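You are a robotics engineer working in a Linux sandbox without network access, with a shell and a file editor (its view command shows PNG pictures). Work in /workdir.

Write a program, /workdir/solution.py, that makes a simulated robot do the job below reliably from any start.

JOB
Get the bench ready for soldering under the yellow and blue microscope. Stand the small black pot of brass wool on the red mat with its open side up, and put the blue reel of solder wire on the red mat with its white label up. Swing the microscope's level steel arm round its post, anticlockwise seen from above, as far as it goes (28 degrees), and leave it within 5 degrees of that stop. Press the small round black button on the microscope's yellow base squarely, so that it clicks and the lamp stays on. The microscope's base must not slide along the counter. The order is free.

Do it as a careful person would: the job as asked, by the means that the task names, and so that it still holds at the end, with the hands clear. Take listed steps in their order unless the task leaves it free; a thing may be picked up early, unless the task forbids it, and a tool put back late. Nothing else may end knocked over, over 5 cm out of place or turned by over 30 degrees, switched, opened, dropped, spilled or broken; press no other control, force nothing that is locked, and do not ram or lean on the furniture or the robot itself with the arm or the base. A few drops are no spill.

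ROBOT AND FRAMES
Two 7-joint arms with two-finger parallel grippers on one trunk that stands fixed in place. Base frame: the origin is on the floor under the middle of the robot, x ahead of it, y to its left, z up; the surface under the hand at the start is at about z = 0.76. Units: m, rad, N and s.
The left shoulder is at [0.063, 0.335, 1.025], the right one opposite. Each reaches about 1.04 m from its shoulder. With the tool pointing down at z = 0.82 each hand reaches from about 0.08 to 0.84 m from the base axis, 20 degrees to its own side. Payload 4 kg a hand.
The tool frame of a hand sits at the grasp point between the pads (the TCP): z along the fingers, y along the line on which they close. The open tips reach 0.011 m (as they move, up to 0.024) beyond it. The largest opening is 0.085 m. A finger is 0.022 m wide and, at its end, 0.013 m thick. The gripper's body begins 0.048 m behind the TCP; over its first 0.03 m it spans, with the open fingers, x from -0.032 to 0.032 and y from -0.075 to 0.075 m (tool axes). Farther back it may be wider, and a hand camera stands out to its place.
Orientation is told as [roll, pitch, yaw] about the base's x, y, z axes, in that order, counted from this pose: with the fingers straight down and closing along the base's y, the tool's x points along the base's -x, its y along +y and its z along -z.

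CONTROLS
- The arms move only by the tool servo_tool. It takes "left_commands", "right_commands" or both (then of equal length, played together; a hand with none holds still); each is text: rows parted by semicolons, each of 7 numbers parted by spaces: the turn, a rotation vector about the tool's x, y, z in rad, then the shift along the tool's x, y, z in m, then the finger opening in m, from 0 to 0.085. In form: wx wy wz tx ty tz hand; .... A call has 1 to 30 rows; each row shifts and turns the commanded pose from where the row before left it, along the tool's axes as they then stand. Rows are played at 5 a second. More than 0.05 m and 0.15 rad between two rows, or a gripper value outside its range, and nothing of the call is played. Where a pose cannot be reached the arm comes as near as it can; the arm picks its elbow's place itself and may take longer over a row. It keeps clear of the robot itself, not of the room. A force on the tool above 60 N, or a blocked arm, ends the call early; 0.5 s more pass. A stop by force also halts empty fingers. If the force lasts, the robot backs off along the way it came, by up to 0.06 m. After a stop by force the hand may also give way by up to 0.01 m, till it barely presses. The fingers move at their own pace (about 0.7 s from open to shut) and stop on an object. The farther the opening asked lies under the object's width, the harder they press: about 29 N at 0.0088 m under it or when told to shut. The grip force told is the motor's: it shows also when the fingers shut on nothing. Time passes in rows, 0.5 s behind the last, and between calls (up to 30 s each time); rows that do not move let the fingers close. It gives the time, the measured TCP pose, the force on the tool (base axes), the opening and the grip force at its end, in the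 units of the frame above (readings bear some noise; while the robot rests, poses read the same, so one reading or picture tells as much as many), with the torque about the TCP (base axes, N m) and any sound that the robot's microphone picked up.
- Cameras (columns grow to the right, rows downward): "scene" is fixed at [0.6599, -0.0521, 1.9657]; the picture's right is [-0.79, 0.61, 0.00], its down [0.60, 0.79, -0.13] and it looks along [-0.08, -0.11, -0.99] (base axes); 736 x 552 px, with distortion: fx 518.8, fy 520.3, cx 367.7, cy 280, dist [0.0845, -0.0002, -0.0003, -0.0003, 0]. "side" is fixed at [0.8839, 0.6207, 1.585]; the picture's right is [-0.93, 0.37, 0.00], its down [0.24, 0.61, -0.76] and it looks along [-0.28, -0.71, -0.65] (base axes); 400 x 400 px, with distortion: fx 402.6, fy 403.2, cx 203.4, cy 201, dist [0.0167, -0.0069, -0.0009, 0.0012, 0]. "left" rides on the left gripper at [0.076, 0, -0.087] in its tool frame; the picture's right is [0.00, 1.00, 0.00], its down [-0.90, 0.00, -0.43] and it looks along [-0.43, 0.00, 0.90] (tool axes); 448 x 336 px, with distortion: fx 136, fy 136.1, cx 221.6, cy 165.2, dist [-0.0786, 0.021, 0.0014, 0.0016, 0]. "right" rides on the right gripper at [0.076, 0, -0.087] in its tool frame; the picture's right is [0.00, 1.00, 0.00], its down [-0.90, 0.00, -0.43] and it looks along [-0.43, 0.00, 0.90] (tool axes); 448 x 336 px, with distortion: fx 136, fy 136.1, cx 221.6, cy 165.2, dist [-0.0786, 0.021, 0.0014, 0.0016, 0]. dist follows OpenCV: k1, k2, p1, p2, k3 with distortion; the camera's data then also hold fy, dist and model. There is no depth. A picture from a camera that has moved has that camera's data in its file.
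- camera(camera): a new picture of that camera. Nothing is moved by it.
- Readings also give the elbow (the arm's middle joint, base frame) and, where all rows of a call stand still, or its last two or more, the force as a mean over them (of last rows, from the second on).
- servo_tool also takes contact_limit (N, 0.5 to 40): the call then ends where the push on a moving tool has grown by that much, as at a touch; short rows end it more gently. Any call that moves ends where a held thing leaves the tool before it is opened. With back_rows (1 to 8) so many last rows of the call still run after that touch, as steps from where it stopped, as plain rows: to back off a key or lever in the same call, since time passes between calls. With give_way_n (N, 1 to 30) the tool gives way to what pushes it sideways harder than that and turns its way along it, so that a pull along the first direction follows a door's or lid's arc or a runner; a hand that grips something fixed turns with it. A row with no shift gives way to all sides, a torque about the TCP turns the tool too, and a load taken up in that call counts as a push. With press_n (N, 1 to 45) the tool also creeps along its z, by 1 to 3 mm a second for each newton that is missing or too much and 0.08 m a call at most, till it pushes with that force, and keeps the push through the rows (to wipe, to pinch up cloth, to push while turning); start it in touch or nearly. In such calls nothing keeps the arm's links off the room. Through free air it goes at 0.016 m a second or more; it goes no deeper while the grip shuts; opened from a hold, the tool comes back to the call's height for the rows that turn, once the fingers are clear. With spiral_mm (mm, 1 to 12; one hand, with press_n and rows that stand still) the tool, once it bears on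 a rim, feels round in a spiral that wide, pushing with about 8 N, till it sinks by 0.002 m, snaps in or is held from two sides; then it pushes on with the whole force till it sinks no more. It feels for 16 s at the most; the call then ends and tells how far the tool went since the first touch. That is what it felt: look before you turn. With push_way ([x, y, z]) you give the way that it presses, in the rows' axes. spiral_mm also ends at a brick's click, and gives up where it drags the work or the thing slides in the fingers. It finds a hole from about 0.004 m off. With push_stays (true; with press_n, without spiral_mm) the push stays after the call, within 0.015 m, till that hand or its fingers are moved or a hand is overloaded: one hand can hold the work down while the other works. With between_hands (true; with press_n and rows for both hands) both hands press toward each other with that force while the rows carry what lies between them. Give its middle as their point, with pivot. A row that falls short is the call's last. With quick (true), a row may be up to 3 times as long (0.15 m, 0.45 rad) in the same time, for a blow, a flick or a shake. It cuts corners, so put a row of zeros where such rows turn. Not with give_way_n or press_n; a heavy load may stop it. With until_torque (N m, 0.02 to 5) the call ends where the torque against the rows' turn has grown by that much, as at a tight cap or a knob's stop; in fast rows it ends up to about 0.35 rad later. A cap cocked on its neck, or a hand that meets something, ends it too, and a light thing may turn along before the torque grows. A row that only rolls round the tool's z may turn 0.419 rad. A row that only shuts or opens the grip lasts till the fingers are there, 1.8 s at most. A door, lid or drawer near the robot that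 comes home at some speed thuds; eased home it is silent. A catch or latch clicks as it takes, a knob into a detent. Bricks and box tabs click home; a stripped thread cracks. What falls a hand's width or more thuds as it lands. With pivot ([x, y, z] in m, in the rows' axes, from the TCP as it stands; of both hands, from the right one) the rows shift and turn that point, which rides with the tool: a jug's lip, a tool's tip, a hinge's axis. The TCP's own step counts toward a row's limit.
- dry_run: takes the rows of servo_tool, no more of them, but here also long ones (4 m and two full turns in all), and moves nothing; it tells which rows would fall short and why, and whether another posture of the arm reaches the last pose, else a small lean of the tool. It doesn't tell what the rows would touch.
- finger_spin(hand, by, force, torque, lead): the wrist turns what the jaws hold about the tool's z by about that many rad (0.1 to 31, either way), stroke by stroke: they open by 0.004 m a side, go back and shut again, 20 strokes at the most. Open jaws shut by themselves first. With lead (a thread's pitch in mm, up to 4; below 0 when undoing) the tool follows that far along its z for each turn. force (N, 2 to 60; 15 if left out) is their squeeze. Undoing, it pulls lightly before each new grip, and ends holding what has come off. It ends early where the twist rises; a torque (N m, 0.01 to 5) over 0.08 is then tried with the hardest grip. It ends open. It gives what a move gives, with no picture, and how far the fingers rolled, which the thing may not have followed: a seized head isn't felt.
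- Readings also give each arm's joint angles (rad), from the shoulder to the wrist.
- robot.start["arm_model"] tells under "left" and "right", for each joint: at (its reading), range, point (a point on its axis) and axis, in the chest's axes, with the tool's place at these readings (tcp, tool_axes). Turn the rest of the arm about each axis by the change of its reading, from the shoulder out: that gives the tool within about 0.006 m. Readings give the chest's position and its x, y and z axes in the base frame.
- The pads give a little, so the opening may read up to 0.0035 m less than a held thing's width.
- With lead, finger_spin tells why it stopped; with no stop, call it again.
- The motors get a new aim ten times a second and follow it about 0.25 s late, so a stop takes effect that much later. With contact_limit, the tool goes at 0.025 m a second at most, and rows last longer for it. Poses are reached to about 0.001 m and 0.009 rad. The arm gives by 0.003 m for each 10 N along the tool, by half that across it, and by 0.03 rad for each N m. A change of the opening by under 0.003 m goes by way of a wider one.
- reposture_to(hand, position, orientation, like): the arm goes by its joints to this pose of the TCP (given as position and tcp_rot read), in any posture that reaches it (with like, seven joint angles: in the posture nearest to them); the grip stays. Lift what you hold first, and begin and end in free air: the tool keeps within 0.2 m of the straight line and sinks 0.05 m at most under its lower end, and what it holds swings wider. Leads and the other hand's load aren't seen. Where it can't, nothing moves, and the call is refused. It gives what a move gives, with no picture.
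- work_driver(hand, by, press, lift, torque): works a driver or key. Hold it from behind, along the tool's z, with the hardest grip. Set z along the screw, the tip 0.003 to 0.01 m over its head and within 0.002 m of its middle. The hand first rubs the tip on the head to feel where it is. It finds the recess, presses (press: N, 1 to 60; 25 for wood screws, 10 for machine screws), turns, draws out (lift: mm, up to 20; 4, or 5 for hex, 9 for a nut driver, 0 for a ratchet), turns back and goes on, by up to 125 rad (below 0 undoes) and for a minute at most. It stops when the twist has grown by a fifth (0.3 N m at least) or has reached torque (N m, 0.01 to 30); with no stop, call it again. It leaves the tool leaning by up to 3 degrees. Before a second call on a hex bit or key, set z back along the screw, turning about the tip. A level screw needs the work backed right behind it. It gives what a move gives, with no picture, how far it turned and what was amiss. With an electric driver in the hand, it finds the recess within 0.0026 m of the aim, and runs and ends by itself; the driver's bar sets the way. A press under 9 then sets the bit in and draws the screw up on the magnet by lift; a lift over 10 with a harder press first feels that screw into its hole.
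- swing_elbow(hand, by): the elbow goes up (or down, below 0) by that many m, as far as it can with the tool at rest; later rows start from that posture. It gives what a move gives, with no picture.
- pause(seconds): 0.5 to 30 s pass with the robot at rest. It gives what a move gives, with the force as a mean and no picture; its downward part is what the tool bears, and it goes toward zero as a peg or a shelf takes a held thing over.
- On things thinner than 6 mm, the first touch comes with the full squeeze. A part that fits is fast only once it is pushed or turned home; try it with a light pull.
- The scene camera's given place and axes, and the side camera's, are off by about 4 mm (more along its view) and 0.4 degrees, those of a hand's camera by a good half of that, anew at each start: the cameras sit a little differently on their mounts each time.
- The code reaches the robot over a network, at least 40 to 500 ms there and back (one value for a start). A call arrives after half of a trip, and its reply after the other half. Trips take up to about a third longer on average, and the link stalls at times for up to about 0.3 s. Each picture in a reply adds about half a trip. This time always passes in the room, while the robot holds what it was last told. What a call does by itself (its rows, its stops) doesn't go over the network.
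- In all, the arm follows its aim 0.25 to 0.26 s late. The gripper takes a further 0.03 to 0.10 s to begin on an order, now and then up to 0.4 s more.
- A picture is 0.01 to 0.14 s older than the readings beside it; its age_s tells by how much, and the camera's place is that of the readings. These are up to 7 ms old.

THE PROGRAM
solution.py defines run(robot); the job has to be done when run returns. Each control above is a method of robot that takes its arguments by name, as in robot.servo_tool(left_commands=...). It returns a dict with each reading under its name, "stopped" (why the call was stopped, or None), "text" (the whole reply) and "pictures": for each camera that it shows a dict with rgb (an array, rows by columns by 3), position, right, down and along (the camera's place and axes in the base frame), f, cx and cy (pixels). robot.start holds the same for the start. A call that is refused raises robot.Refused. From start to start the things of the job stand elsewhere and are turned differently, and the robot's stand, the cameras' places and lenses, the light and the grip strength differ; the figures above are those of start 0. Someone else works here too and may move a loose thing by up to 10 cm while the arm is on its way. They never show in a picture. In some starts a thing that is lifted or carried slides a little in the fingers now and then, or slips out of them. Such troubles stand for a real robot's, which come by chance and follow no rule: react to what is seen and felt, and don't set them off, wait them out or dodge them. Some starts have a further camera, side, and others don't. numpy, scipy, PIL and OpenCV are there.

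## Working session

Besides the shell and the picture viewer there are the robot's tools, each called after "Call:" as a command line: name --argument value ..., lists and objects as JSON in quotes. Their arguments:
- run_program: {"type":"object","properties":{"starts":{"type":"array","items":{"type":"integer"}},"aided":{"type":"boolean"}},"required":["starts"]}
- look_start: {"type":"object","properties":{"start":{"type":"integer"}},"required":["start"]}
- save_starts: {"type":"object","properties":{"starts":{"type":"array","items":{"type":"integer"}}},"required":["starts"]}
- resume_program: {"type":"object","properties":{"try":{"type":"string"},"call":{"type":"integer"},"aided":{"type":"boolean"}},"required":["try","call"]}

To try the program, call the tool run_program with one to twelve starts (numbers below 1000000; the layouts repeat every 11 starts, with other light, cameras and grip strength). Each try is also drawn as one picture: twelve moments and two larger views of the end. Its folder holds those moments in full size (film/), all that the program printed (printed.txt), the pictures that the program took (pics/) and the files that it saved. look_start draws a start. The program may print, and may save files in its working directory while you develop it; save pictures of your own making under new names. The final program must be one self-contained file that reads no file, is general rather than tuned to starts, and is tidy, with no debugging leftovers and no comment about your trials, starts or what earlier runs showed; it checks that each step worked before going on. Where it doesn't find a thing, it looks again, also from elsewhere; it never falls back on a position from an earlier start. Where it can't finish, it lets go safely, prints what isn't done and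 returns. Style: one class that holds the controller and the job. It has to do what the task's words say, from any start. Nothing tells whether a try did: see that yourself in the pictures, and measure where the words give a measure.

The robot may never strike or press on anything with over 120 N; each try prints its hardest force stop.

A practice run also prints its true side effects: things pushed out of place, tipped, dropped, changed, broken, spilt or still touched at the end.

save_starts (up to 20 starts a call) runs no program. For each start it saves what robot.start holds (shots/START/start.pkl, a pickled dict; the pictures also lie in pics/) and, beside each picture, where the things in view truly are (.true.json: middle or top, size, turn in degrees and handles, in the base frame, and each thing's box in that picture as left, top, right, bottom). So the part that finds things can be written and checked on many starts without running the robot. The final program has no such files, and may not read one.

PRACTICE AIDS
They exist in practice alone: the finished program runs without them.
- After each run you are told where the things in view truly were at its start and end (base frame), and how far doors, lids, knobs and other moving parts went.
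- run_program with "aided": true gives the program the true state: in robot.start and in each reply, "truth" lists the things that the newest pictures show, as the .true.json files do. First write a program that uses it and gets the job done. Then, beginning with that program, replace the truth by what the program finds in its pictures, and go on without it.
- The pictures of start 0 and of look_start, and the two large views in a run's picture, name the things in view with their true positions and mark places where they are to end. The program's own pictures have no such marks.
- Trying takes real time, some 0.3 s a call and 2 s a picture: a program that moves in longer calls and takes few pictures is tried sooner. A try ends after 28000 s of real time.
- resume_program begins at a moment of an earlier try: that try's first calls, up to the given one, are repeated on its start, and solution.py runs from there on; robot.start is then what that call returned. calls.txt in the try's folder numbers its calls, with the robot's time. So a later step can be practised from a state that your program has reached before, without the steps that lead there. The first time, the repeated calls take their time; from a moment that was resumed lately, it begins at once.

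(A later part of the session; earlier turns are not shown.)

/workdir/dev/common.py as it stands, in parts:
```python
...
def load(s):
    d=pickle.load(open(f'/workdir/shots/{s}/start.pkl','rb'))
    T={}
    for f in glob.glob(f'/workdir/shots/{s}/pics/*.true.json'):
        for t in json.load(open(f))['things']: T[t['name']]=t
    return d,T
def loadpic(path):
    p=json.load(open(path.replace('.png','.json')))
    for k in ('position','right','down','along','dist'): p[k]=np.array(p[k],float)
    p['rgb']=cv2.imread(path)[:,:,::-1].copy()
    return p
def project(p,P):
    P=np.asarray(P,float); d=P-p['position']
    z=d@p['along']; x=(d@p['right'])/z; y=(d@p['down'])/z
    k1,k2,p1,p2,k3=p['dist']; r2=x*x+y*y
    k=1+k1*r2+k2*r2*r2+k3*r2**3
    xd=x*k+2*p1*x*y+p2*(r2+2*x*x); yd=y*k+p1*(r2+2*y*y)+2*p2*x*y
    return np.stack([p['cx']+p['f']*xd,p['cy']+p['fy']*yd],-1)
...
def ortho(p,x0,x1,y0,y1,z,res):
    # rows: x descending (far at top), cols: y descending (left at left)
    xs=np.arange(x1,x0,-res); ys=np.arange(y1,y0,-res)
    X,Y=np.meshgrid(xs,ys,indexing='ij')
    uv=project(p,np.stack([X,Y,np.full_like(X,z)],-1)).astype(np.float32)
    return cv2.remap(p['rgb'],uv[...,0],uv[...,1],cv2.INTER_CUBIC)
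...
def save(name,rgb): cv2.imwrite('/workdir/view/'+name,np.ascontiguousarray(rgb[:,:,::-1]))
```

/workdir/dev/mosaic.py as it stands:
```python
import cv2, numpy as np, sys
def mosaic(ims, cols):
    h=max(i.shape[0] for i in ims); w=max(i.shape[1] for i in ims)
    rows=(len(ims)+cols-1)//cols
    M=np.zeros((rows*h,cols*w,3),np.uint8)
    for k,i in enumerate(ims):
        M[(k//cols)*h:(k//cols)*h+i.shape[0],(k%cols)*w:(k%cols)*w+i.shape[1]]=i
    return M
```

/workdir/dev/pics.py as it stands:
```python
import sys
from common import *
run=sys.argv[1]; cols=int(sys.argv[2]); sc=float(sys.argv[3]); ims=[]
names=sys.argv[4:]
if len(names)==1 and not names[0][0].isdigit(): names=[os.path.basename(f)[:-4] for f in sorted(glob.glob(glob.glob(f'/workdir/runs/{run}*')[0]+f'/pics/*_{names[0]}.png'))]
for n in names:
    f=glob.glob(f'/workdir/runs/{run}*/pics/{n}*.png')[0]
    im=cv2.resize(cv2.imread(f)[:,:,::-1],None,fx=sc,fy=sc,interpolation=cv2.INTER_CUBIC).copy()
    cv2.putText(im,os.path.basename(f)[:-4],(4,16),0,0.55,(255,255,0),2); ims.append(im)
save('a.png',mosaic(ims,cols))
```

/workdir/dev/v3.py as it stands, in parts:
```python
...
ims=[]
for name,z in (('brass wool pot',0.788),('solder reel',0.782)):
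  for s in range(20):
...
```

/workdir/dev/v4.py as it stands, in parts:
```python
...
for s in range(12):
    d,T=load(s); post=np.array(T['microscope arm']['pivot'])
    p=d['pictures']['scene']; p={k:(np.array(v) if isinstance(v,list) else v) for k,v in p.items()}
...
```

View /workdir/view/a.png

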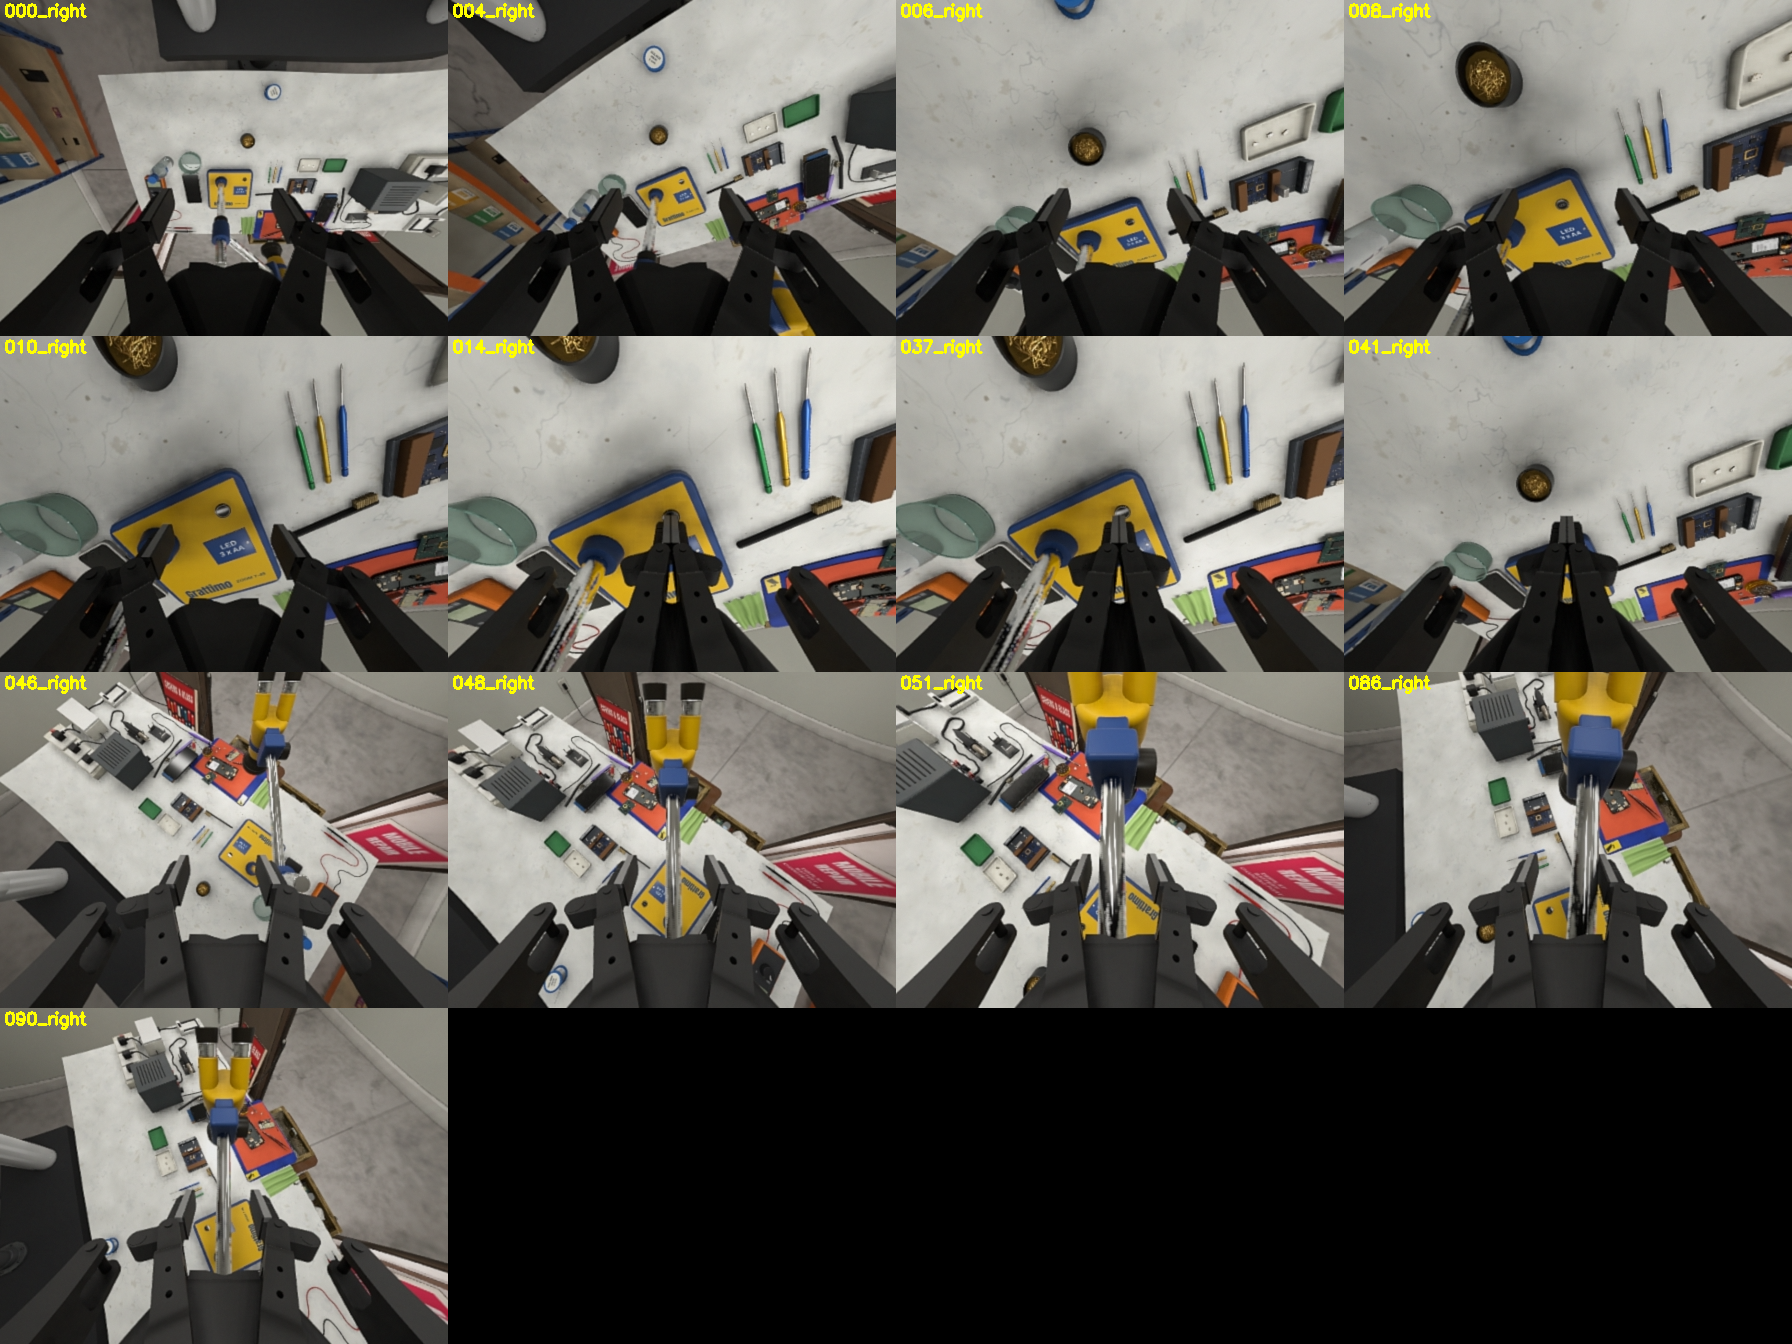

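```bash
cd /workdir/dev; python pics.py 006 3 1.45 098 100 137 139 142 144 154 156 159
```

```text
(no output)
```

View /workdir/view/a.png

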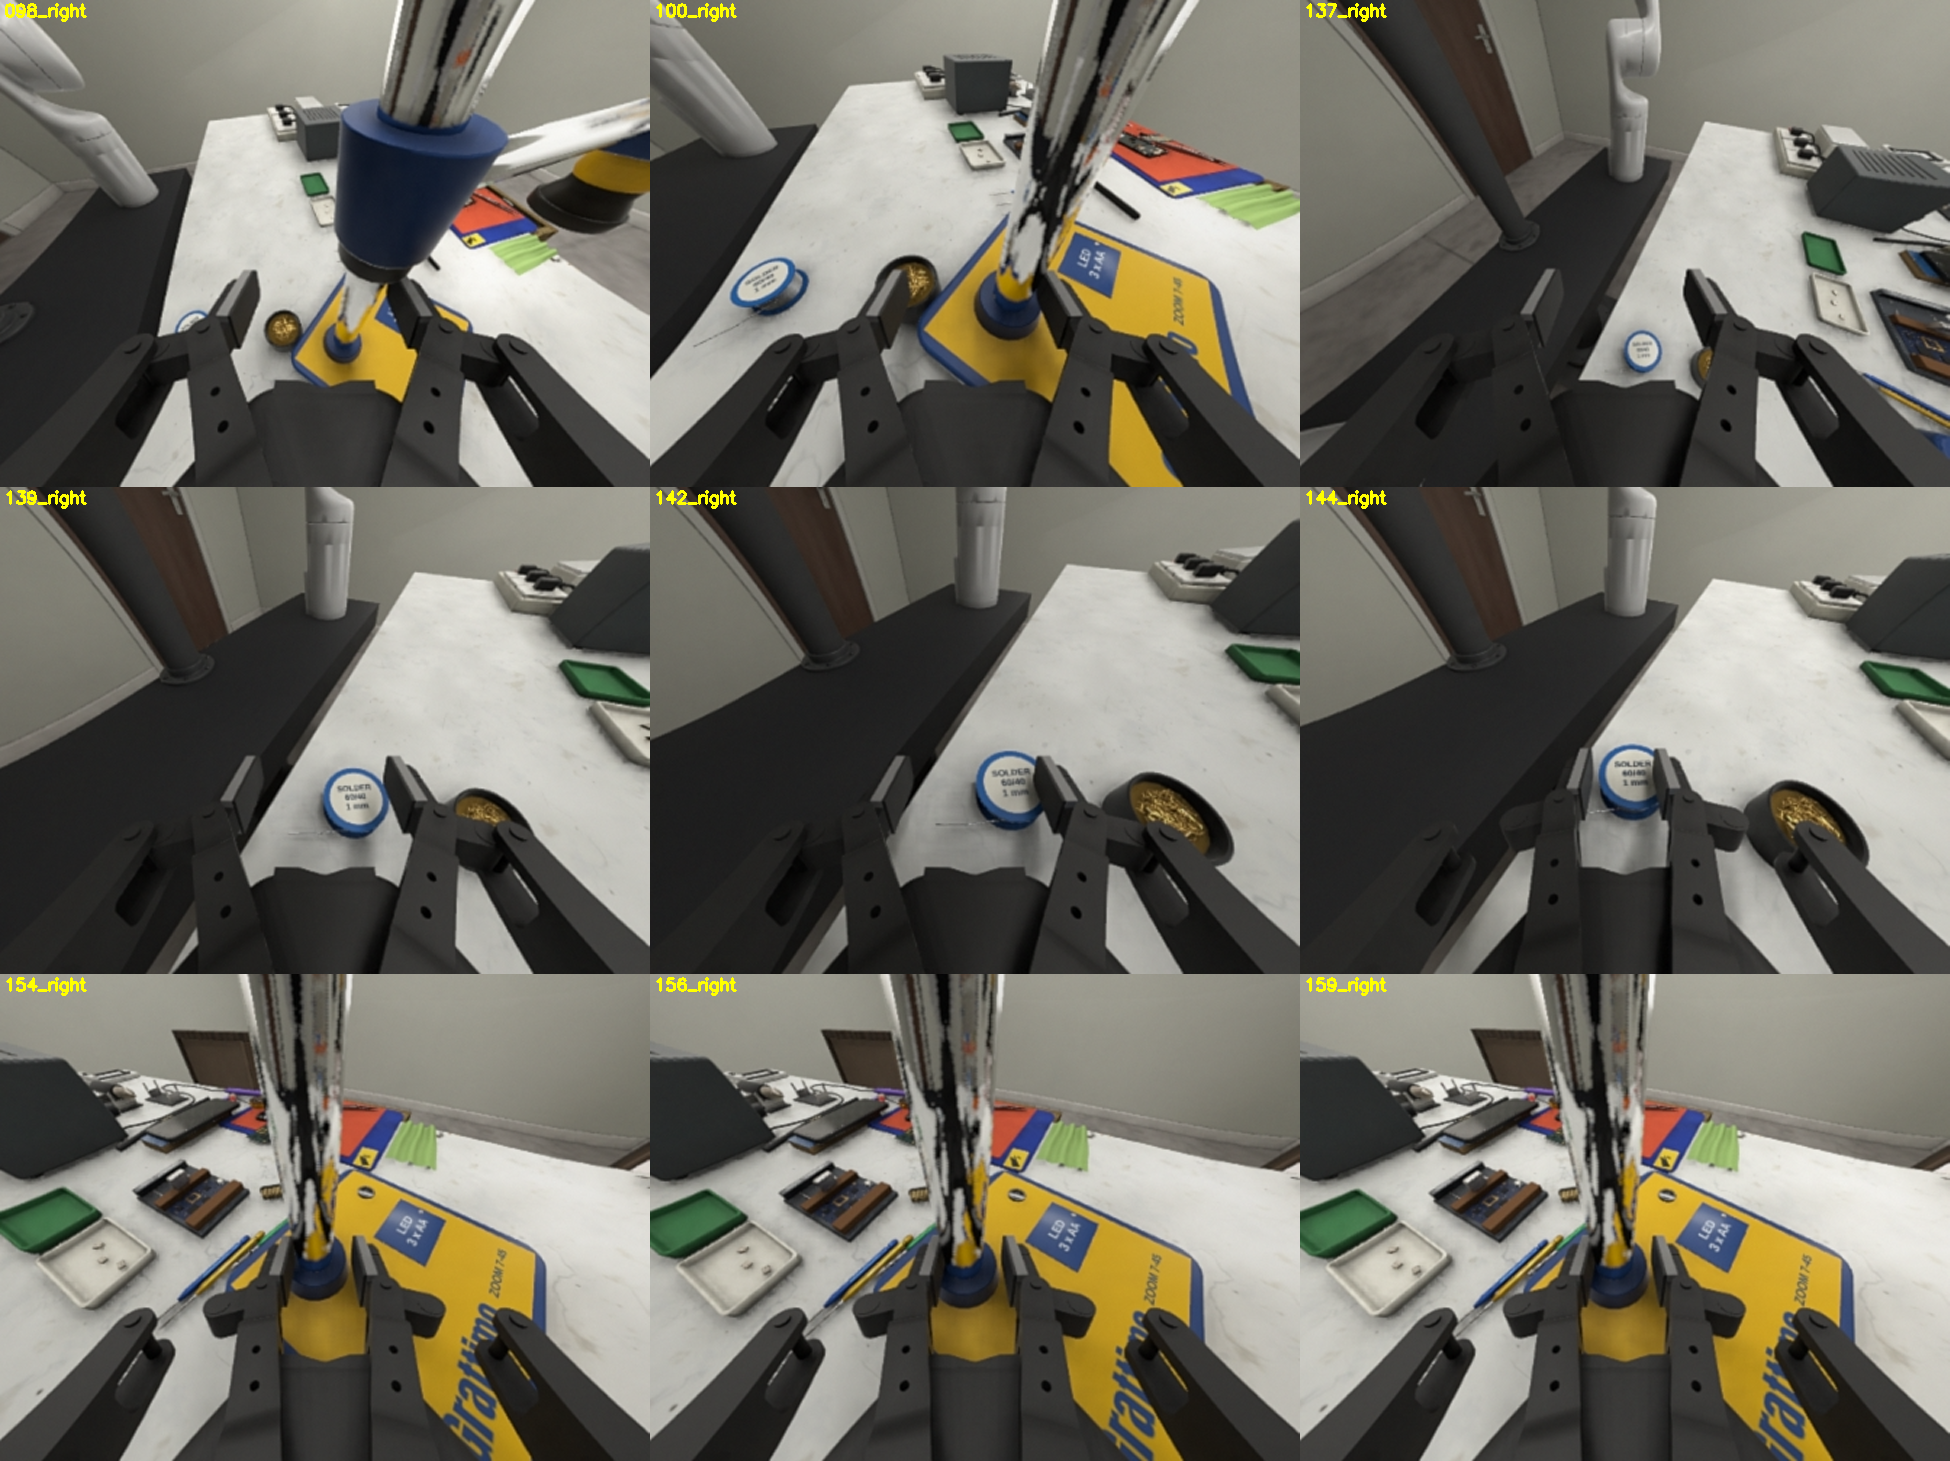

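```bash
cd /workdir/dev; cat > v5.py <<'E'
from common import *
ims=[]
for z in (0.776,0.780,0.784,0.788):
  for n in ('004','006','008','041','046'):
    p=loadpic(f'../runs/005_start0/pics/{n}_right.png')
    im=ortho(p,0.432-.045,0.432+.045,-0.174-.045,-0.174+.045,z,0.0003).copy()
    for r in (0.021,0.026): cv2.circle(im,(150,150),int(r/0.0003),(0,255,255),1)
    cv2.putText(im,f'{n} {z}',(4,16),0,0.55,(255,0,0),2)
    ims.append(im)
save('a.png',mosaic(ims,5))
def white(rgb):
    px=rgb.reshape(-1,3).astype(float); v=px.min(1)
    return np.median(px[v>=np.percentile(v,80)],0)
for s in range(20):
    d,T=load(s); post=np.array(T['microscope arm']['pivot'])
    for c in ('scene','right'):
        p=d['pictures'][c]; p={k:(np.array(v) if isinstance(v,list) else v) for k,v in p.items()}
        w=white(p['rgb']); out=[]
        pot=np.array(T['brass wool pot']['centre'])
        for P in (post+[0.03,0.12,0.022]-[0.05,0.06,0],post+[0.21,0.26,0.005],pot+[0,0,0.01],post+[-0.15,0.3,0]):
            u,v=project(p,P).round().astype(int)
            if 1<u<p['rgb'].shape[1]-2 and 1<v<p['rgb'].shape[0]-2: out.append(np.round(p['rgb'][v-1:v+2,u-1:u+2].mean((0,1))/w,2))
            else: out.append(None)
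        if c=='scene' or s<6: print(s,c,w,*out)
E
python v5.py
```

```text
0 scene [190. 192. 186.] [1.04 0.83 0.22] [0.91 0.38 0.27] [0.68 0.54 0.28] [0.98 0.98 0.98]
0 right [192. 191. 183.] [1.1  0.88 0.24] [0.75 0.36 0.28] [0.67 0.52 0.27] [1.02 1.02 1.02]
1 scene [189. 187. 185.] [1.02 0.81 0.19] [0.93 0.39 0.28] [0.6  0.47 0.24] [0.97 0.97 0.97]
1 right [199. 200. 195.] [1.1  0.89 0.24] [0.91 0.41 0.31] [0.59 0.47 0.26] [1.02 1.02 1.03]
2 scene [182. 184. 180.] [1.03 0.82 0.23] [0.9  0.38 0.27] [0.45 0.34 0.14] [1. 1. 1.]
2 right [192. 192. 184.] [1.08 0.87 0.22] [0.6  0.3  0.23] [0.61 0.47 0.24] [1.06 1.06 1.07]
3 scene [214. 215. 206.] [1.04 0.83 0.21] [0.94 0.4  0.29] [0.56 0.44 0.21] [1.   1.01 1.  ]
3 right [202. 197. 190.] [1.08 0.88 0.23] [0.48 0.24 0.19] [0.73 0.6  0.34] [1.03 1.03 1.03]
4 scene [196. 190. 182.] [1.06 0.84 0.22] [0.91 0.38 0.27] [0.53 0.41 0.2 ] [1.01 1.01 1.02]
4 right [255. 254. 245.] [1.   0.88 0.23] [0.98 0.4  0.29] [0.64 0.48 0.25] [1.   1.   1.04]
5 scene [195. 198. 193.] [1.06 0.85 0.27] [0.91 0.38 0.27] [0.42 0.32 0.15] [1.01 1.01 1.02]
5 right [172. 176. 173.] [1.1  0.88 0.23] [0.96 0.4  0.29] [0.66 0.53 0.28] [1.05 1.04 1.05]
6 scene [193. 196. 193.] [1.   0.79 0.18] [0.93 0.39 0.27] [0.46 0.34 0.16] [1.06 1.06 1.08]
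7 scene [203. 197. 184.] [1.03 0.82 0.21] [0.88 0.37 0.25] [0.53 0.41 0.19] [0.97 0.98 0.96]
8 scene [176. 176. 169.] [1.05 0.84 0.23] [0.9  0.37 0.26] [0.47 0.35 0.13] [1.01 1.01 1.01]
9 scene [204. 193. 180.] [1.01 0.81 0.23] [0.91 0.39 0.27] [0.54 0.41 0.18] [0.99 0.99 0.99]
10 scene [217. 212. 201.] [1.03 0.83 0.24] [0.91 0.38 0.27] [0.57 0.44 0.22] [0.96 0.96 0.96]
11 scene [204. 209. 208.] [1.02 0.82 0.24] [0.9  0.38 0.27] [0.63 0.5  0.28] [0.99 0.99 0.99]
12 scene [206. 208. 201.] [1.05 0.83 0.22] [0.93 0.39 0.28] [0.65 0.53 0.32] [0.96 0.97 0.96]
13 scene [173. 177. 176.] [1.03 0.82 0.24] [0.91 0.38 0.27] [0.8  0.65 0.36] [0.95 0.96 0.95]
14 scene [203. 204. 198.] [1.02 0.81 0.17] [0.9  0.37 0.26] [0.56 0.43 0.21] [1.01 1.01 1.01]
15 scene [221. 217. 207.] [1.05 0.84 0.27] [0.88 0.37 0.27] [0.54 0.43 0.21] [1. 1. 1.]
16 scene [200. 199. 194.] [1.03 0.82 0.18] [0.92 0.38 0.27] [0.47 0.36 0.16] [1.01 1.02 1.02]
17 scene [175. 169. 159.] [1.05 0.83 0.17] [0.94 0.39 0.27] [0.52 0.4  0.19] [0.98 0.97 0.98]
18 scene [189. 186. 181.] [0.99 0.78 0.17] [0.89 0.36 0.25] [0.36 0.26 0.09] [1.   0.99 1.  ]
19 scene [225. 222. 212.] [1.04 0.83 0.25] [0.9  0.38 0.27] [0.42 0.32 0.14] [1.02 1.02 1.03]
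```

View /workdir/view/a.png

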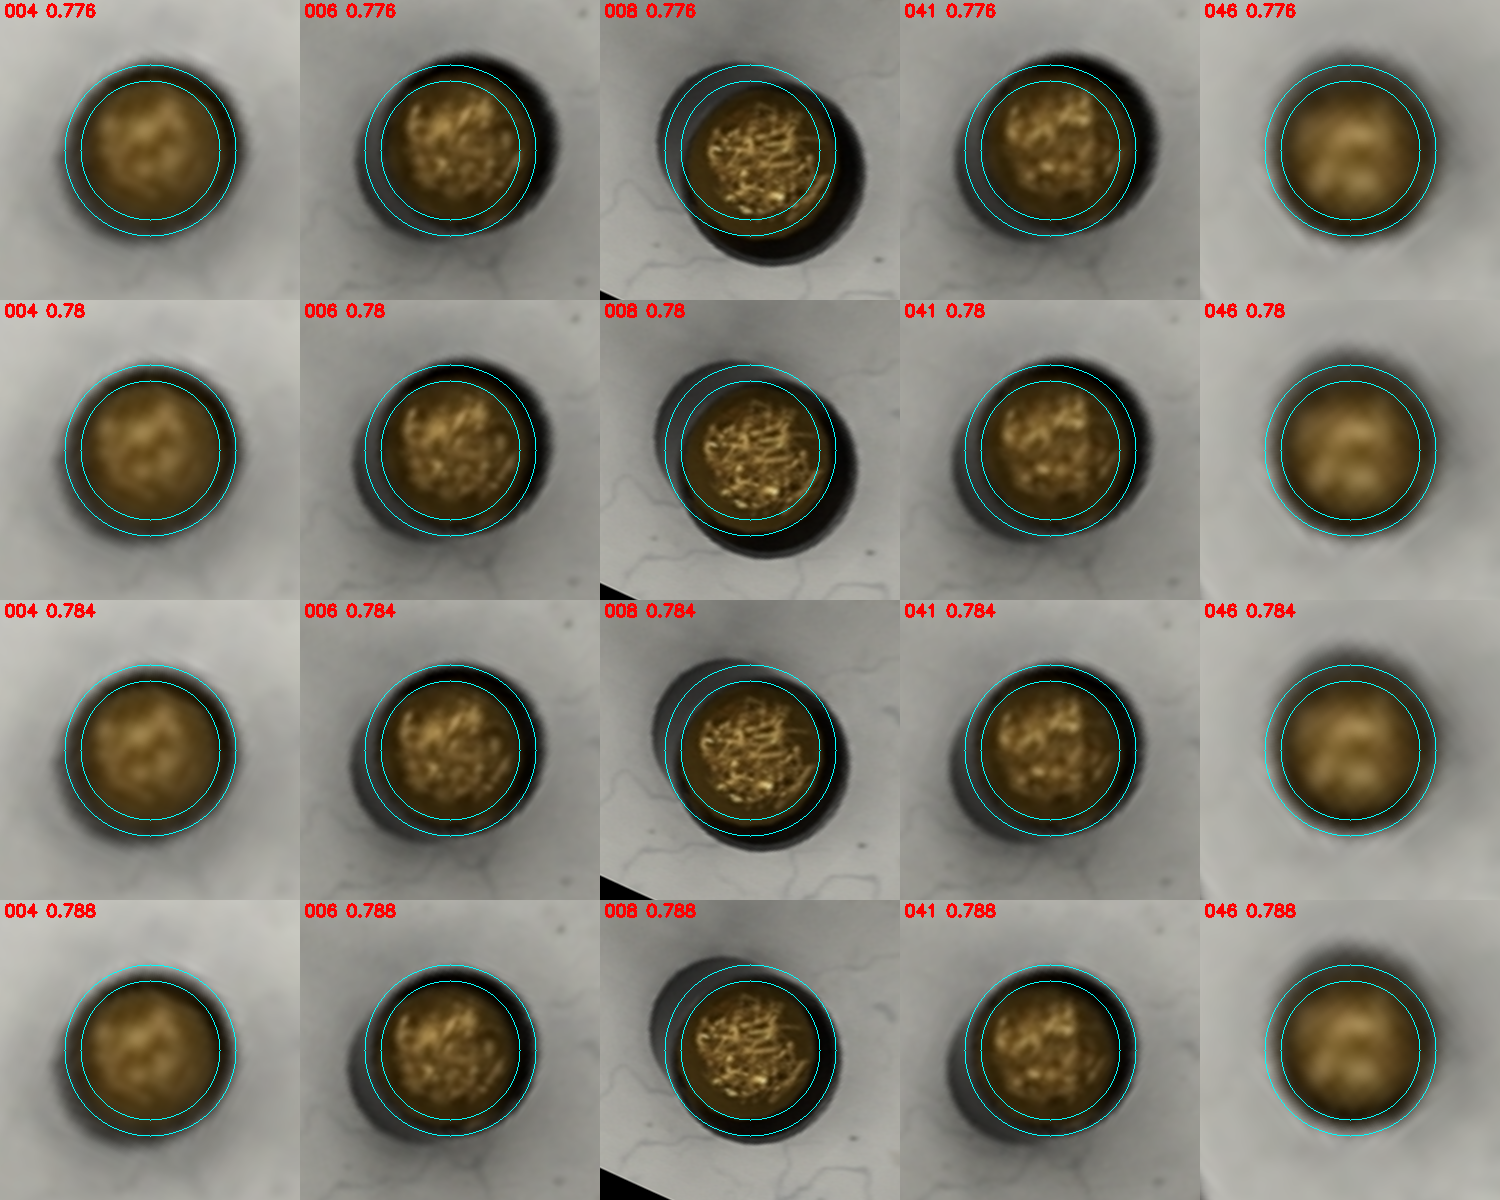

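```bash
cd /workdir/dev; cat e2.py; python - <<'E'
from common import *
for s in range(20):
    d,T=load(s)
    print(s,{c:(p['model'],p['rgb'].shape[:2],round(p['f']),np.round(p['dist'][:2],3).tolist()) for c,p in d['pictures'].items() if c in('scene','right')},d['chest position'],d['right_position'],d['left_position'])
E
grep -i -B1 -A12 "heard" ../runs/005_start0/printed.txt | head -50 | cut -c1-260
```

```text
def run(robot):
    b=B(robot); k=Kin(robot.start,'right'); h='right'
    T={t['name']:t for t in robot.start['truth']}
    post=np.array(T['microscope arm']['pivot']); key=np.array(T['microscope lamp key']['handles'][0])
    def cl(a=38.2): print('   clear',clear(k,b.last['right_joint angles'],post,a))
    b.go('left',[0.25,0.52,1.15])
    R=toolR(-25,90,False)
    b.go(h,post+[-0.16,0.13,0.3],R); cl(); b.pic(h)
    b.go(h,post+[-0.14,0.13,0.12],R); cl(); b.pic(h)
    b.go(h,post+[-0.05,0.12,0.08],R); cl(); b.pic(h)
    b.go(h,key+[0,0,0.05],R); cl(); b.pic(h)
    b.go(h,key+[0,0,0.032],R,0.0); b.go(h,key+[0,0,0.032],R,0.0); cl(); b.pic(h); b.pic('scene'); b.pic('side')
    for i in range(16):
        r=robot.servo_tool(right_commands='0 0 0 0 0 0.001 0; 0 0 0 0 0 0 0; 0 0 0 0 0 0 0'); b.last=r; b.show(h,'press')
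        extra=[l for l in r['text'].split('\n') if 'sound' in l or 'click' in l]
        print(extra,[ (x,r[x]) for x in r if 'mean' in x or 'sound' in x])
        if r['right_wrist_force'][2]>12 or r['right_wrist_force'][2]<-12: break
    print(r['text'])
    r=b.go(h,key+[0,0,0.05],R); print(r['text']); b.pic(h); b.pic('scene'); b.pic('side')
    b.go(h,post+[-0.14,0.13,0.12],R); b.pic(h)
    b.go(h,post+[-0.18,0.1,0.42],R,0.06); cl()
    R=toolR(-90,80,False); b.go(h,post+[-0.15,0.1,0.42],R); cl()
    def rod(a,r=0.175,z=0.262): return post+[r*np.cos(np.radians(a)),r*np.sin(np.radians(a)),z]
    b.go(h,post+[-0.05,0.1,0.42],toolR(38.2,55,True)); cl(); b.pic(h)
    b.go(h,rod(38.2,0.14,0.35),toolR(38.2,50,True)); cl(); b.pic(h)
    b.go(h,rod(38.2,0.175,0.264),toolR(38.2,50,True),0.05,step=0.01); cl(); b.pic(h); b.pic('scene'); b.pic('side')
    a=38.2
    for i in range(45):
        a+=2 if a<67 else 0.3
        r=b.go(h,rod(a,0.175,0.264),toolR(a,50,True),step=0.002)
        F=np.array(r['right_wrist_force']); t=np.array([-np.sin(np.radians(a)),np.cos(np.radians(a)),0])
        print('   a',a,'Ft',F@t,[l for l in r['text'].split('\n') if 'sound' in l])
        if abs(F@t)>14: break
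    cl(66.2); b.pic(h); b.pic('scene')
    b.go(h,rod(66.2,0.175,0.264),toolR(66.2,50,True)); 
    b.go(h,rod(66.2,0.14,0.36),toolR(66.2,50,True)); b.pic(h); b.pic('scene'); b.pic('side')
0 {'scene': ('radial', (552, 736), 519, [0.084, -0.0]), 'right': ('radial', (336, 448), 136, [-0.079, 0.021])} [0.0, 0.0, 1.0249] [0.3746, -0.2665, 1.171] [0.4563, 0.0559, 1.1708]
1 {'scene': ('radial', (552, 736), 569, [0.084, -0.0]), 'right': ('radial', (336, 448), 136, [-0.079, 0.021])} [0.0, 0.0001, 1.0249] [0.3368, -0.3132, 1.2218] [0.4596, -0.0126, 1.1708]
2 {'scene': ('radial', (552, 736), 728, [0.084, -0.0]), 'right': ('radial', (336, 448), 136, [-0.079, 0.021])} [0.0001, -0.0, 1.025] [0.3744, -0.2665, 1.1708] [0.3612, 0.1048, 1.1707]
3 {'scene': ('radial', (552, 736), 488, [0.084, -0.0]), 'right': ('radial', (336, 448), 136, [-0.079, 0.021])} [-0.0001, 0.0002, 1.0248] [0.3885, -0.246, 1.1711] [0.3535, 0.1287, 1.1706]
4 {'scene': ('radial', (552, 736), 537, [0.084, -0.0]), 'right': ('radial', (336, 448), 136, [-0.079, 0.021])} [0.0, 0.0001, 1.0248] [0.3402, -0.1605, 1.1916] [0.3438, 0.1525, 1.1708]
5 {'scene': ('radial', (552, 736), 728, [0.084, -0.0]), 'right': ('radial', (336, 448), 136, [-0.079, 0.021])} [-0.0001, 0.0, 1.0248] [0.364, -0.2812, 1.1708] [0.3725, 0.0533, 1.1709]
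6 {'scene': ('radial', (552, 736), 676, [0.084, -0.0]), 'right': ('radial', (336, 448), 136, [-0.079, 0.021])} [-0.0002, 0.0001, 1.0249] [0.2985, -0.229, 1.2282] [0.4555, 0.0609, 1.1708]
7 {'scene': ('radial', (552, 736), 678, [0.084, -0.0]), 'right': ('radial', (336, 448), 136, [-0.079, 0.021])} [0.0001, 0.0, 1.0247] [0.3397, -0.1615, 1.192] [0.3588, 0.1135, 1.1709]
8 {'scene': ('radial', (552, 736), 645, [0.084, -0.0]), 'right': ('radial', (336, 448), 136, [-0.079, 0.021])} [0.0, 0.0001, 1.0247] [0.3438, -0.1525, 1.1708] [0.337, 0.167, 1.1709]
9 {'scene': ('radial', (552, 736), 646, [0.084, -0.0]), 'right': ('radial', (336, 448), 136, [-0.079, 0.021])} [-0.0001, -0.0001, 1.0249] [0.35, -0.1378, 1.1708] [0.3486, 0.141, 1.1709]
10 {'scene': ('radial', (552, 736), 595, [0.084, -0.0]), 'right': ('radial', (336, 448), 136, [-0.079, 0.021])} [0.0001, -0.0, 1.0246] [0.3153, -0.2052, 1.2047] [0.3651, 0.0907, 1.2146]
11 {'scene': ('radial', (552, 736), 634, [0.084, -0.0]), 'right': ('radial', (336, 448), 136, [-0.079, 0.021])} [-0.0, 0.0, 1.0248] [0.4022, -0.223, 1.171] [0.3685, 0.0752, 1.1708]
12 {'scene': ('radial', (552, 736), 628, [0.084, -0.0]), 'right': ('radial', (336, 448), 136, [-0.079, 0.021])} [0.0, -0.0001, 1.0246] [0.3488, -0.2997, 1.2205] [0.4597, -0.0076, 1.1709]
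13 {'scene': ('radial', (552, 736), 680, [0.084, -0.0]), 'right': ('radial', (336, 448), 136, [-0.079, 0.021])} [0.0, 0.0, 1.0248] [0.3714, -0.2713, 1.2062] [0.3588, 0.1132, 1.171]
14 {'scene': ('radial', (552, 736), 728, [0.084, -0.0]), 'right': ('radial', (336, 448), 136, [-0.079, 0.021])} [-0.0, 0.0, 1.0248] [0.3866, -0.2489, 1.1711] [0.3674, 0.0808, 1.171]
15 {'scene': ('radial', (552, 736), 648, [0.084, -0.0]), 'right': ('radial', (336, 448), 136, [-0.079, 0.021])} [0.0001, -0.0, 1.0248] [0.3508, -0.1363, 1.171] [0.3576, 0.1169, 1.1707]
16 {'scene': ('radial', (552, 736), 546, [0.084, -0.0]), 'right': ('radial', (336, 448), 136, [-0.079, 0.021])} [0.0001, 0.0001, 1.0247] [0.3041, -0.2215, 1.2432] [0.376, 0.0101, 1.2284]
17 {'scene': ('radial', (552, 736), 616, [0.084, -0.0]), 'right': ('radial', (336, 448), 136, [-0.079, 0.021])} [-0.0001, 0.0002, 1.0247] [0.359, -0.2874, 1.171] [0.4599, 0.0031, 1.1709]
18 {'scene': ('radial', (552, 736), 728, [0.084, -0.0]), 'right': ('radial', (336, 448), 136, [-0.079, 0.021])} [-0.0001, 0.0, 1.0249] [0.4036, -0.2205, 1.1711] [0.3572, 0.1178, 1.1707]
19 {'scene': ('radial', (552, 736), 621, [0.084, -0.0]), 'right': ('radial', (336, 448), 136, [-0.079, 0.021])} [0.0, -0.0001, 1.0247] [0.3532, -0.1296, 1.1708] [0.345, 0.15, 1.1708]
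press t 28.2 right [0.5928, -0.1753, 0.8071] [0.003, -0.007, -0.435] F [1.5, 0.1, 1.2] T [0.03, -0.03, 0.0] w 0.0 19.3 q [-0.127, 0.981, -0.805, 1.407, 0.756, 1.068, 1.888] stop None []
['heard: click, click'] [('left_mean force', [-0.24, -0.2, -0.25]), ('right_mean force', [-0.11, 0.05, 1.25])]
press t 29.5 right [0.5917, -0.1747, 0.8069] [0.003, -0.007, -0.435] F [-0.3, -1.1, 0.3] T [-0.05, 0.03, 0.04] w 0.0 19.0 q [-0.126, 0.979, -0.805, 1.41, 0.756, 1.065, 1.885] stop None []
[] [('left_mean force', [0.01, 0.04, -0.04]), ('right_mean force', [0.46, -0.51, 1.4])]
press t 30.6 right [0.5917, -0.1746, 0.8068] [0.003, -0.007, -0.435] F [-0.1, -0.6, 3.7] T [0.04, -0.01, 0.04] w 0.0 19.1 q [-0.126, 0.981, -0.805, 1.41, 0.756, 1.065, 1.887] stop None []
[] [('left_mean force', [0.12, 0.1, 0.07]), ('right_mean force', [-0.12, -0.78, 4.08])]
press t 31.8 right [0.5917, -0.1746, 0.8067] [0.003, -0.007, -0.435] F [-1.2, -1.8, 6.1] T [-0.02, 0.08, 0.0] w 0.0 19.2 q [-0.126, 0.981, -0.803, 1.41, 0.756, 1.065, 1.885] stop None []
[] [('left_mean force', [-0.11, 0.16, -0.02]), ('right_mean force', [-0.86, -0.96, 5.6])]
t: 31.8
left_position: [0.2486, 0.5189, 1.1498]
left_tcp_rot: [0.0, 0.0, 0.0]
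left_wrist_force: [0.0, -0.5, 0.3]
left_mean force: [-0.11, 0.16, -0.02]
left_ft_torque: [0.02, 0.01, 0.01]
```

Create /workdir/solution.py:
```python
"""Gets the bench ready for soldering under the microscope.

The lamp's button is pressed, the microscope's arm is swung to its stop, and then the pot of brass
wool and the reel of solder are carried to bare places on the red mat. The mat lies too far off for a
hand that points down, so both are gripped with the hand nearly level and go in low, under the
microscope's arm. Every move is first rehearsed on a model of the robot and the microscope.

Poses are 4 x 4 matrices of the tool frame. A place is (x, y, yaw) on the bench. A solid is a cylinder
(one end, other end, radius). A pattern is a list of (shade, points): where a thing shows which colour.
"""
import itertools
from collections import namedtuple

import cv2
import numpy as np
from scipy import ndimage
from scipy.sparse import coo_matrix
from scipy.sparse.csgraph import dijkstra
from scipy.spatial.transform import Rotation

DEGREE = np.pi / 180
UP = np.array([0.0, 0.0, 1.0])
BENCH = 0.76
HANDS = ("right", "left")
WIDE_OPEN = 0.085
TOOL_DOWN = np.diag([-1.0, 1.0, -1.0])

# Spheres (x, y, z, radius) that cover the hand, in the tool frame, and the sizes of the arm.
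HAND_SPHERES = np.array(
    [(0, 0, 0.005, 0.028), (0, 0, -0.075, 0.038), (-0.04, 0, -0.1, 0.025), (0.082, 0, -0.096, 0.023)]
    + [(0, side * y, z, 0.02) for side in (-1, 1) for y, z in ((0.04, 0), (0.06, -0.04), (0.06, -0.075))]
    + [(0.055, y, -0.15, 0.026) for y in (-0.025, 0.025)]
    + [(0, 0, z, 0.043) for z in (-0.12, -0.155, -0.19, -0.225, -0.26)]
    + [(0, 0, -0.31, 0.055)])
UPPER_ARM, FOREARM, WRIST_TO_TCP, LINK_RADIUS = 0.421, 0.314, 0.31, 0.052

# The microscope, with the foot of its post as origin.
BASE_LOW, BASE_HIGH, BASE_TOP = np.array([-0.05, -0.06]), np.array([0.15, 0.13]), 0.022
PLATE_LOW, PLATE_HIGH = np.array([-0.04, -0.052]), np.array([0.14, 0.122])
BUTTON = np.array([-0.01, 0.095, 0.024])
ROD_HEIGHT, ROD_RADIUS, HEAD_REACH, TRAVEL = 0.262, 0.01, 0.352, 28 * DEGREE
STAND_SOLIDS = [((0, 0, 0), (0, 0, 0.34), 0.013), ((0, 0, 0), (0, 0, 0.04), 0.025),
                ((0, 0, 0.2), (0, 0, 0.29), 0.025)]
ARM_SOLIDS = [((0, 0, ROD_HEIGHT), (0.27, 0, ROD_HEIGHT), ROD_RADIUS),
              ((0.289, -0.008, 0.21), (0.289, -0.008, 0.295), 0.038),
              ((HEAD_REACH, 0, 0.112), (HEAD_REACH, 0, 0.29), 0.046),
              ((0.38, 0, 0.25), (0.38, 0, 0.37), 0.048)]
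MAT_TOP = 0.005

# How the pot and the reel are held and carried.
CARRY_DIP, BEYOND_TCP, LIFT, ENTRY_HEIGHT = 24 * DEGREE, 0.007, 0.035, 0.26
MAP_CORNER, MAP_SHAPE, MAP_CELL = np.array([0.15, -0.9]), (250, 450), 0.004


def ramp(value, low, high):
    return np.clip((value - low) / (high - low), 0, 1)


def heading(angle):
    return np.stack([np.cos(angle), np.sin(angle), np.zeros_like(angle)], -1)


def lattice(*axes):
    return np.stack(np.meshgrid(*axes, indexing="ij"), -1)


def rings(radii, height, count=16):
    circle = heading(np.arange(count) * 2 * np.pi / count)
    return np.concatenate([radius * circle + height * UP for radius in radii])


def patch(xs, ys, height):
    return lattice(np.linspace(*xs), np.linspace(*ys), [height]).reshape(-1, 3)


def plate_outline(outward):
    low, high = PLATE_LOW, PLATE_HIGH
    return np.concatenate([
        patch((low[0] - outward, high[0] + outward, 2), (low[1] + 0.015, high[1] - 0.015, 12), BASE_TOP),
        patch((low[0] + 0.015, high[0] - 0.015, 12), (low[1] - outward, high[1] + outward, 2), BASE_TOP)])


def put(points, place):
    """Takes points from the axes of one or more places on the bench to the base frame."""
    x, y, yaw = np.moveaxis(np.asarray(place, float), -1, 0)[..., None]
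    u, v, height = np.asarray(points, float).T
    cos, sin = np.cos(yaw), np.sin(yaw)
    return np.stack([x + u * cos - v * sin, y + u * sin + v * cos, 0 * x + BENCH + height], -1)


def tool_pose(point, azimuth, dip):
    """The pose whose fingers point toward azimuth and dip below level, with the camera on top."""
    fingers = np.cos(dip) * heading(azimuth) - np.sin(dip) * UP
    across = heading(azimuth - np.pi / 2)
    pose = np.zeros(np.shape(point)[:-1] + (4, 4))
    for column, value in enumerate((np.cross(across, fingers), across, fingers, point)):
        pose[..., :3, column] = value
    pose[..., 3, 3] = 1
    return pose


def level_pose(place, height):
    """The carrying pose, at this height over the bench, for a thing at this place."""
    point = put([(-BEYOND_TCP, 0, height)], place)[..., 0, :]
    return tool_pose(point, np.asarray(place)[..., 2], CARRY_DIP)


def subdivide(path, step, turn=0.1):
    """Adds poses to a path until no two in a row differ by more than step and turn."""
    poses = [path[0]]
    for start, end in zip(path[:-1], path[1:]):
        shift = end[:3, 3] - start[:3, 3]
        twist = Rotation.from_matrix(start[:3, :3].T @ end[:3, :3]).as_rotvec()
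        count = int(np.ceil(max(np.linalg.norm(shift) / step, np.linalg.norm(twist) / turn, 1e-3)))
        for share in np.arange(1, count + 1) / count:
            pose = start.copy()
            pose[:3, 3] += share * shift
            pose[:3, :3] = start[:3, :3] @ Rotation.from_rotvec(share * twist).as_matrix()
            poses.append(pose)
    return np.array(poses)


def gap(points, solids):
    """The distance from each point to the nearest solid."""
    nearest = np.full(points.shape[:-1], np.inf)
    for start, end, radius in solids:
        length = np.linalg.norm(end - start)
        offset = points - (start + end) / 2
        along = offset @ (end - start) / length
        across = np.sqrt(np.maximum(np.einsum("...i,...i", offset, offset) - along ** 2, 0))
        beyond = np.maximum(np.abs(along) - length / 2, 0)
        nearest = np.minimum(nearest, np.hypot(np.maximum(across - radius, 0), beyond))
    return nearest


Thing = namedtuple("Thing", "name radius height grip_height pattern")
POT = Thing("pot of brass wool", 0.026, 0.028, 0.028, [
    ("brass", rings((0.006, 0.013, 0.017), 0.025, 8)),
    ("brass", rings((0.0185, 0.0205), 0.025)),
    ("dark", rings((0.0235, 0.025), 0.028)),
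    ("light", rings((0.038,), 0.014))])
REEL = Thing("reel of solder", 0.024, 0.022, 0.023, [
    ("white", rings((0.008, 0.015, 0.0175), 0.022)),
    ("blue", rings((0.0205, 0.0228), 0.022)),
    ("not blue", rings((0.036,), 0.011))])
PLATE_MIDDLE = np.append((PLATE_LOW + PLATE_HIGH) / 2, 0)
PLATE_PATTERN = [("yellow", rings((0.03, 0.055, 0.075), BASE_TOP, 12)),
                 ("not yellow", rings((0.135,), BASE_TOP))]
BASE_PATTERN = [
    ("yellow", np.concatenate([plate_outline(-0.0015), plate_outline(-0.005)]) - PLATE_MIDDLE),
    ("blue", np.concatenate([plate_outline(0.0015), plate_outline(0.005)]) - PLATE_MIDDLE),
    ("not yellow", np.concatenate([patch((0.028, 0.064, 4), (0.056, 0.104, 4), BASE_TOP),
                                   rings((0.018,), 0.03), rings((0.003,), 0, 6) + BUTTON]) - PLATE_MIDDLE)]
BUTTON_PATTERN = [("not yellow", rings((0.003, 0.006, 0.0075), BUTTON[2])),
                  ("yellow", rings((0.0095, 0.011, 0.014), BASE_TOP))]
ARM_PATTERN = [("blue", patch((0.27, 0.305, 5), (-0.018, 0.018, 9), 0.29)),
               ("not blue", patch((0.27, 0.305, 5), (-0.03, 0.03, 2), 0.29)),
               ("yellow", patch((0.335, 0.38, 4), (-0.03, 0.03, 7), 0.28))]


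class SolderingBench:
    def __init__(self, robot):
        self.robot = robot
        self.reading = robot.start
        self.aim = {hand: self.tcp(hand) for hand in HANDS}
        self.opening = dict.fromkeys(HANDS, WIDE_OPEN)
        self.arms = {hand: self.read_arm_model(hand) for hand in HANDS}
        self.parked = set()
        self.random = np.random.default_rng(0)
        self.base = None
        self.arm_angle = None
        self.scene_shift = np.zeros(3)
        self.surveys = []
        self.mat = np.zeros(MAP_SHAPE, bool)
        self.places = {}
        self.map_points = lattice(*(MAP_CORNER[i] + MAP_CELL * np.arange(MAP_SHAPE[i]) for i in (0, 1)), [BENCH])[:, :, 0]

    # ------------------------------------------------------------------ the model of the arms

    def read_arm_model(self, hand):
        start = self.robot.start
        model, axes, chest = start["arm_model"][hand], np.array(start["chest axes"]), np.array(start["chest position"])
        tool = np.eye(4)
        tool[:3, :3] = Rotation.from_matrix((np.array(model["tool_axes"]) @ axes).T).as_matrix()
        tool[:3, 3] = np.array(model["tcp"]) @ axes + chest
        directions = np.array(model["axis"]) @ axes
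        return {"at": np.array(model["at"]), "range": np.array(model["range"]).T, "tool": tool,
                "point": np.array(model["point"]) @ axes + chest,
                "axis": directions / np.linalg.norm(directions, axis=1, keepdims=True)}

    def tcp(self, hand):
        pose = np.eye(4)
        pose[:3, :3] = Rotation.from_euler("xyz", self.reading[hand + "_tcp_rot"]).as_matrix() @ TOOL_DOWN
        pose[:3, 3] = self.reading[hand + "_position"]
        return pose

    def joints(self, hand):
        return np.array([self.reading[hand + "_joint angles"]])

    def chain(self, hand, postures):
        """The tool's pose, and the joints' points and axes, for each posture."""
        arm = self.arms[hand]
        frame = np.tile(np.eye(4), (len(postures), 1, 1))
        joint = frame.copy()
        points, axes = [], []
        for point, axis, angle in zip(arm["point"], arm["axis"], (postures - arm["at"]).T):
            points.append(frame[:, :3, :3] @ point + frame[:, :3, 3])
            axes.append(frame[:, :3, :3] @ axis)
            joint[:, :3, :3] = Rotation.from_rotvec(angle[:, None] * axis).as_matrix()
            joint[:, :3, 3] = point - joint[:, :3, :3] @ point
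            frame = frame @ joint
        return frame @ arm["tool"], np.stack(points, 1), np.stack(axes, 1)

    def reach(self, hand, postures, pose, rounds):
        """Takes each posture to the pose with the least joint motion, as the robot's servo does."""
        low, high = self.arms[hand]["range"]
        for _ in range(rounds):
            tool, points, axes = self.chain(hand, postures)
            turn = Rotation.from_matrix(pose[:3, :3] @ tool[:, :3, :3].transpose(0, 2, 1)).as_rotvec()
            error = np.concatenate([pose[:3, 3] - tool[:, :3, 3], 0.3 * turn], 1)
            effect = np.concatenate([np.cross(axes, tool[:, None, :3, 3] - points), 0.3 * axes], 2)
            damped = effect.transpose(0, 2, 1) @ effect + 1e-4 * np.eye(6)
            change = (effect @ np.linalg.solve(damped, error[..., None]))[..., 0]
            change /= np.maximum(1, np.abs(change).max(1, keepdims=True) / 0.3)
            postures = np.clip(postures + change, low + 0.08, high - 0.08)
        return postures, np.linalg.norm(error, axis=1) < 0.002

    def microscope_solids(self, with_arm=True):
        if self.base is None:
            return [(np.array([1.5, 0, 0]), np.array([1.5, 0, BENCH + 0.37]), 1.0)]
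        solids = [(*put([start, end], self.base), radius) for start, end, radius in STAND_SOLIDS]
        if with_arm:
            place = (*self.base[:2], self.arm_angle)
            solids += [(*put([start, end], place), radius) for start, end, radius in ARM_SOLIDS]
        return solids

    def trunk_solids(self):
        shoulders = [self.arms[hand]["point"][1] for hand in HANDS]
        return [(0 * UP, 2 * UP, 0.045)] + [(point * (1, 1, 0), point + 0.06 * UP, 0.06) for point in shoulders]

    def clearance(self, hand, postures, solids, hand_low=False):
        """How near each posture comes to the solids, the robot itself and what may stand on the bench."""
        other = HANDS[hand == HANDS[0]]
        other_tool, other_points, _ = self.chain(other, self.joints(other))
        corners = [*other_points[0, [1, 3, 5]], other_tool[0, :3, 3]]
        solids = solids + list(zip(corners[:-1], corners[1:], (0.07, 0.07, 0.1)))
        tool, points, _ = self.chain(hand, postures)
        shoulder, elbow, wrist = (points[:, [i]] for i in (1, 3, 5))
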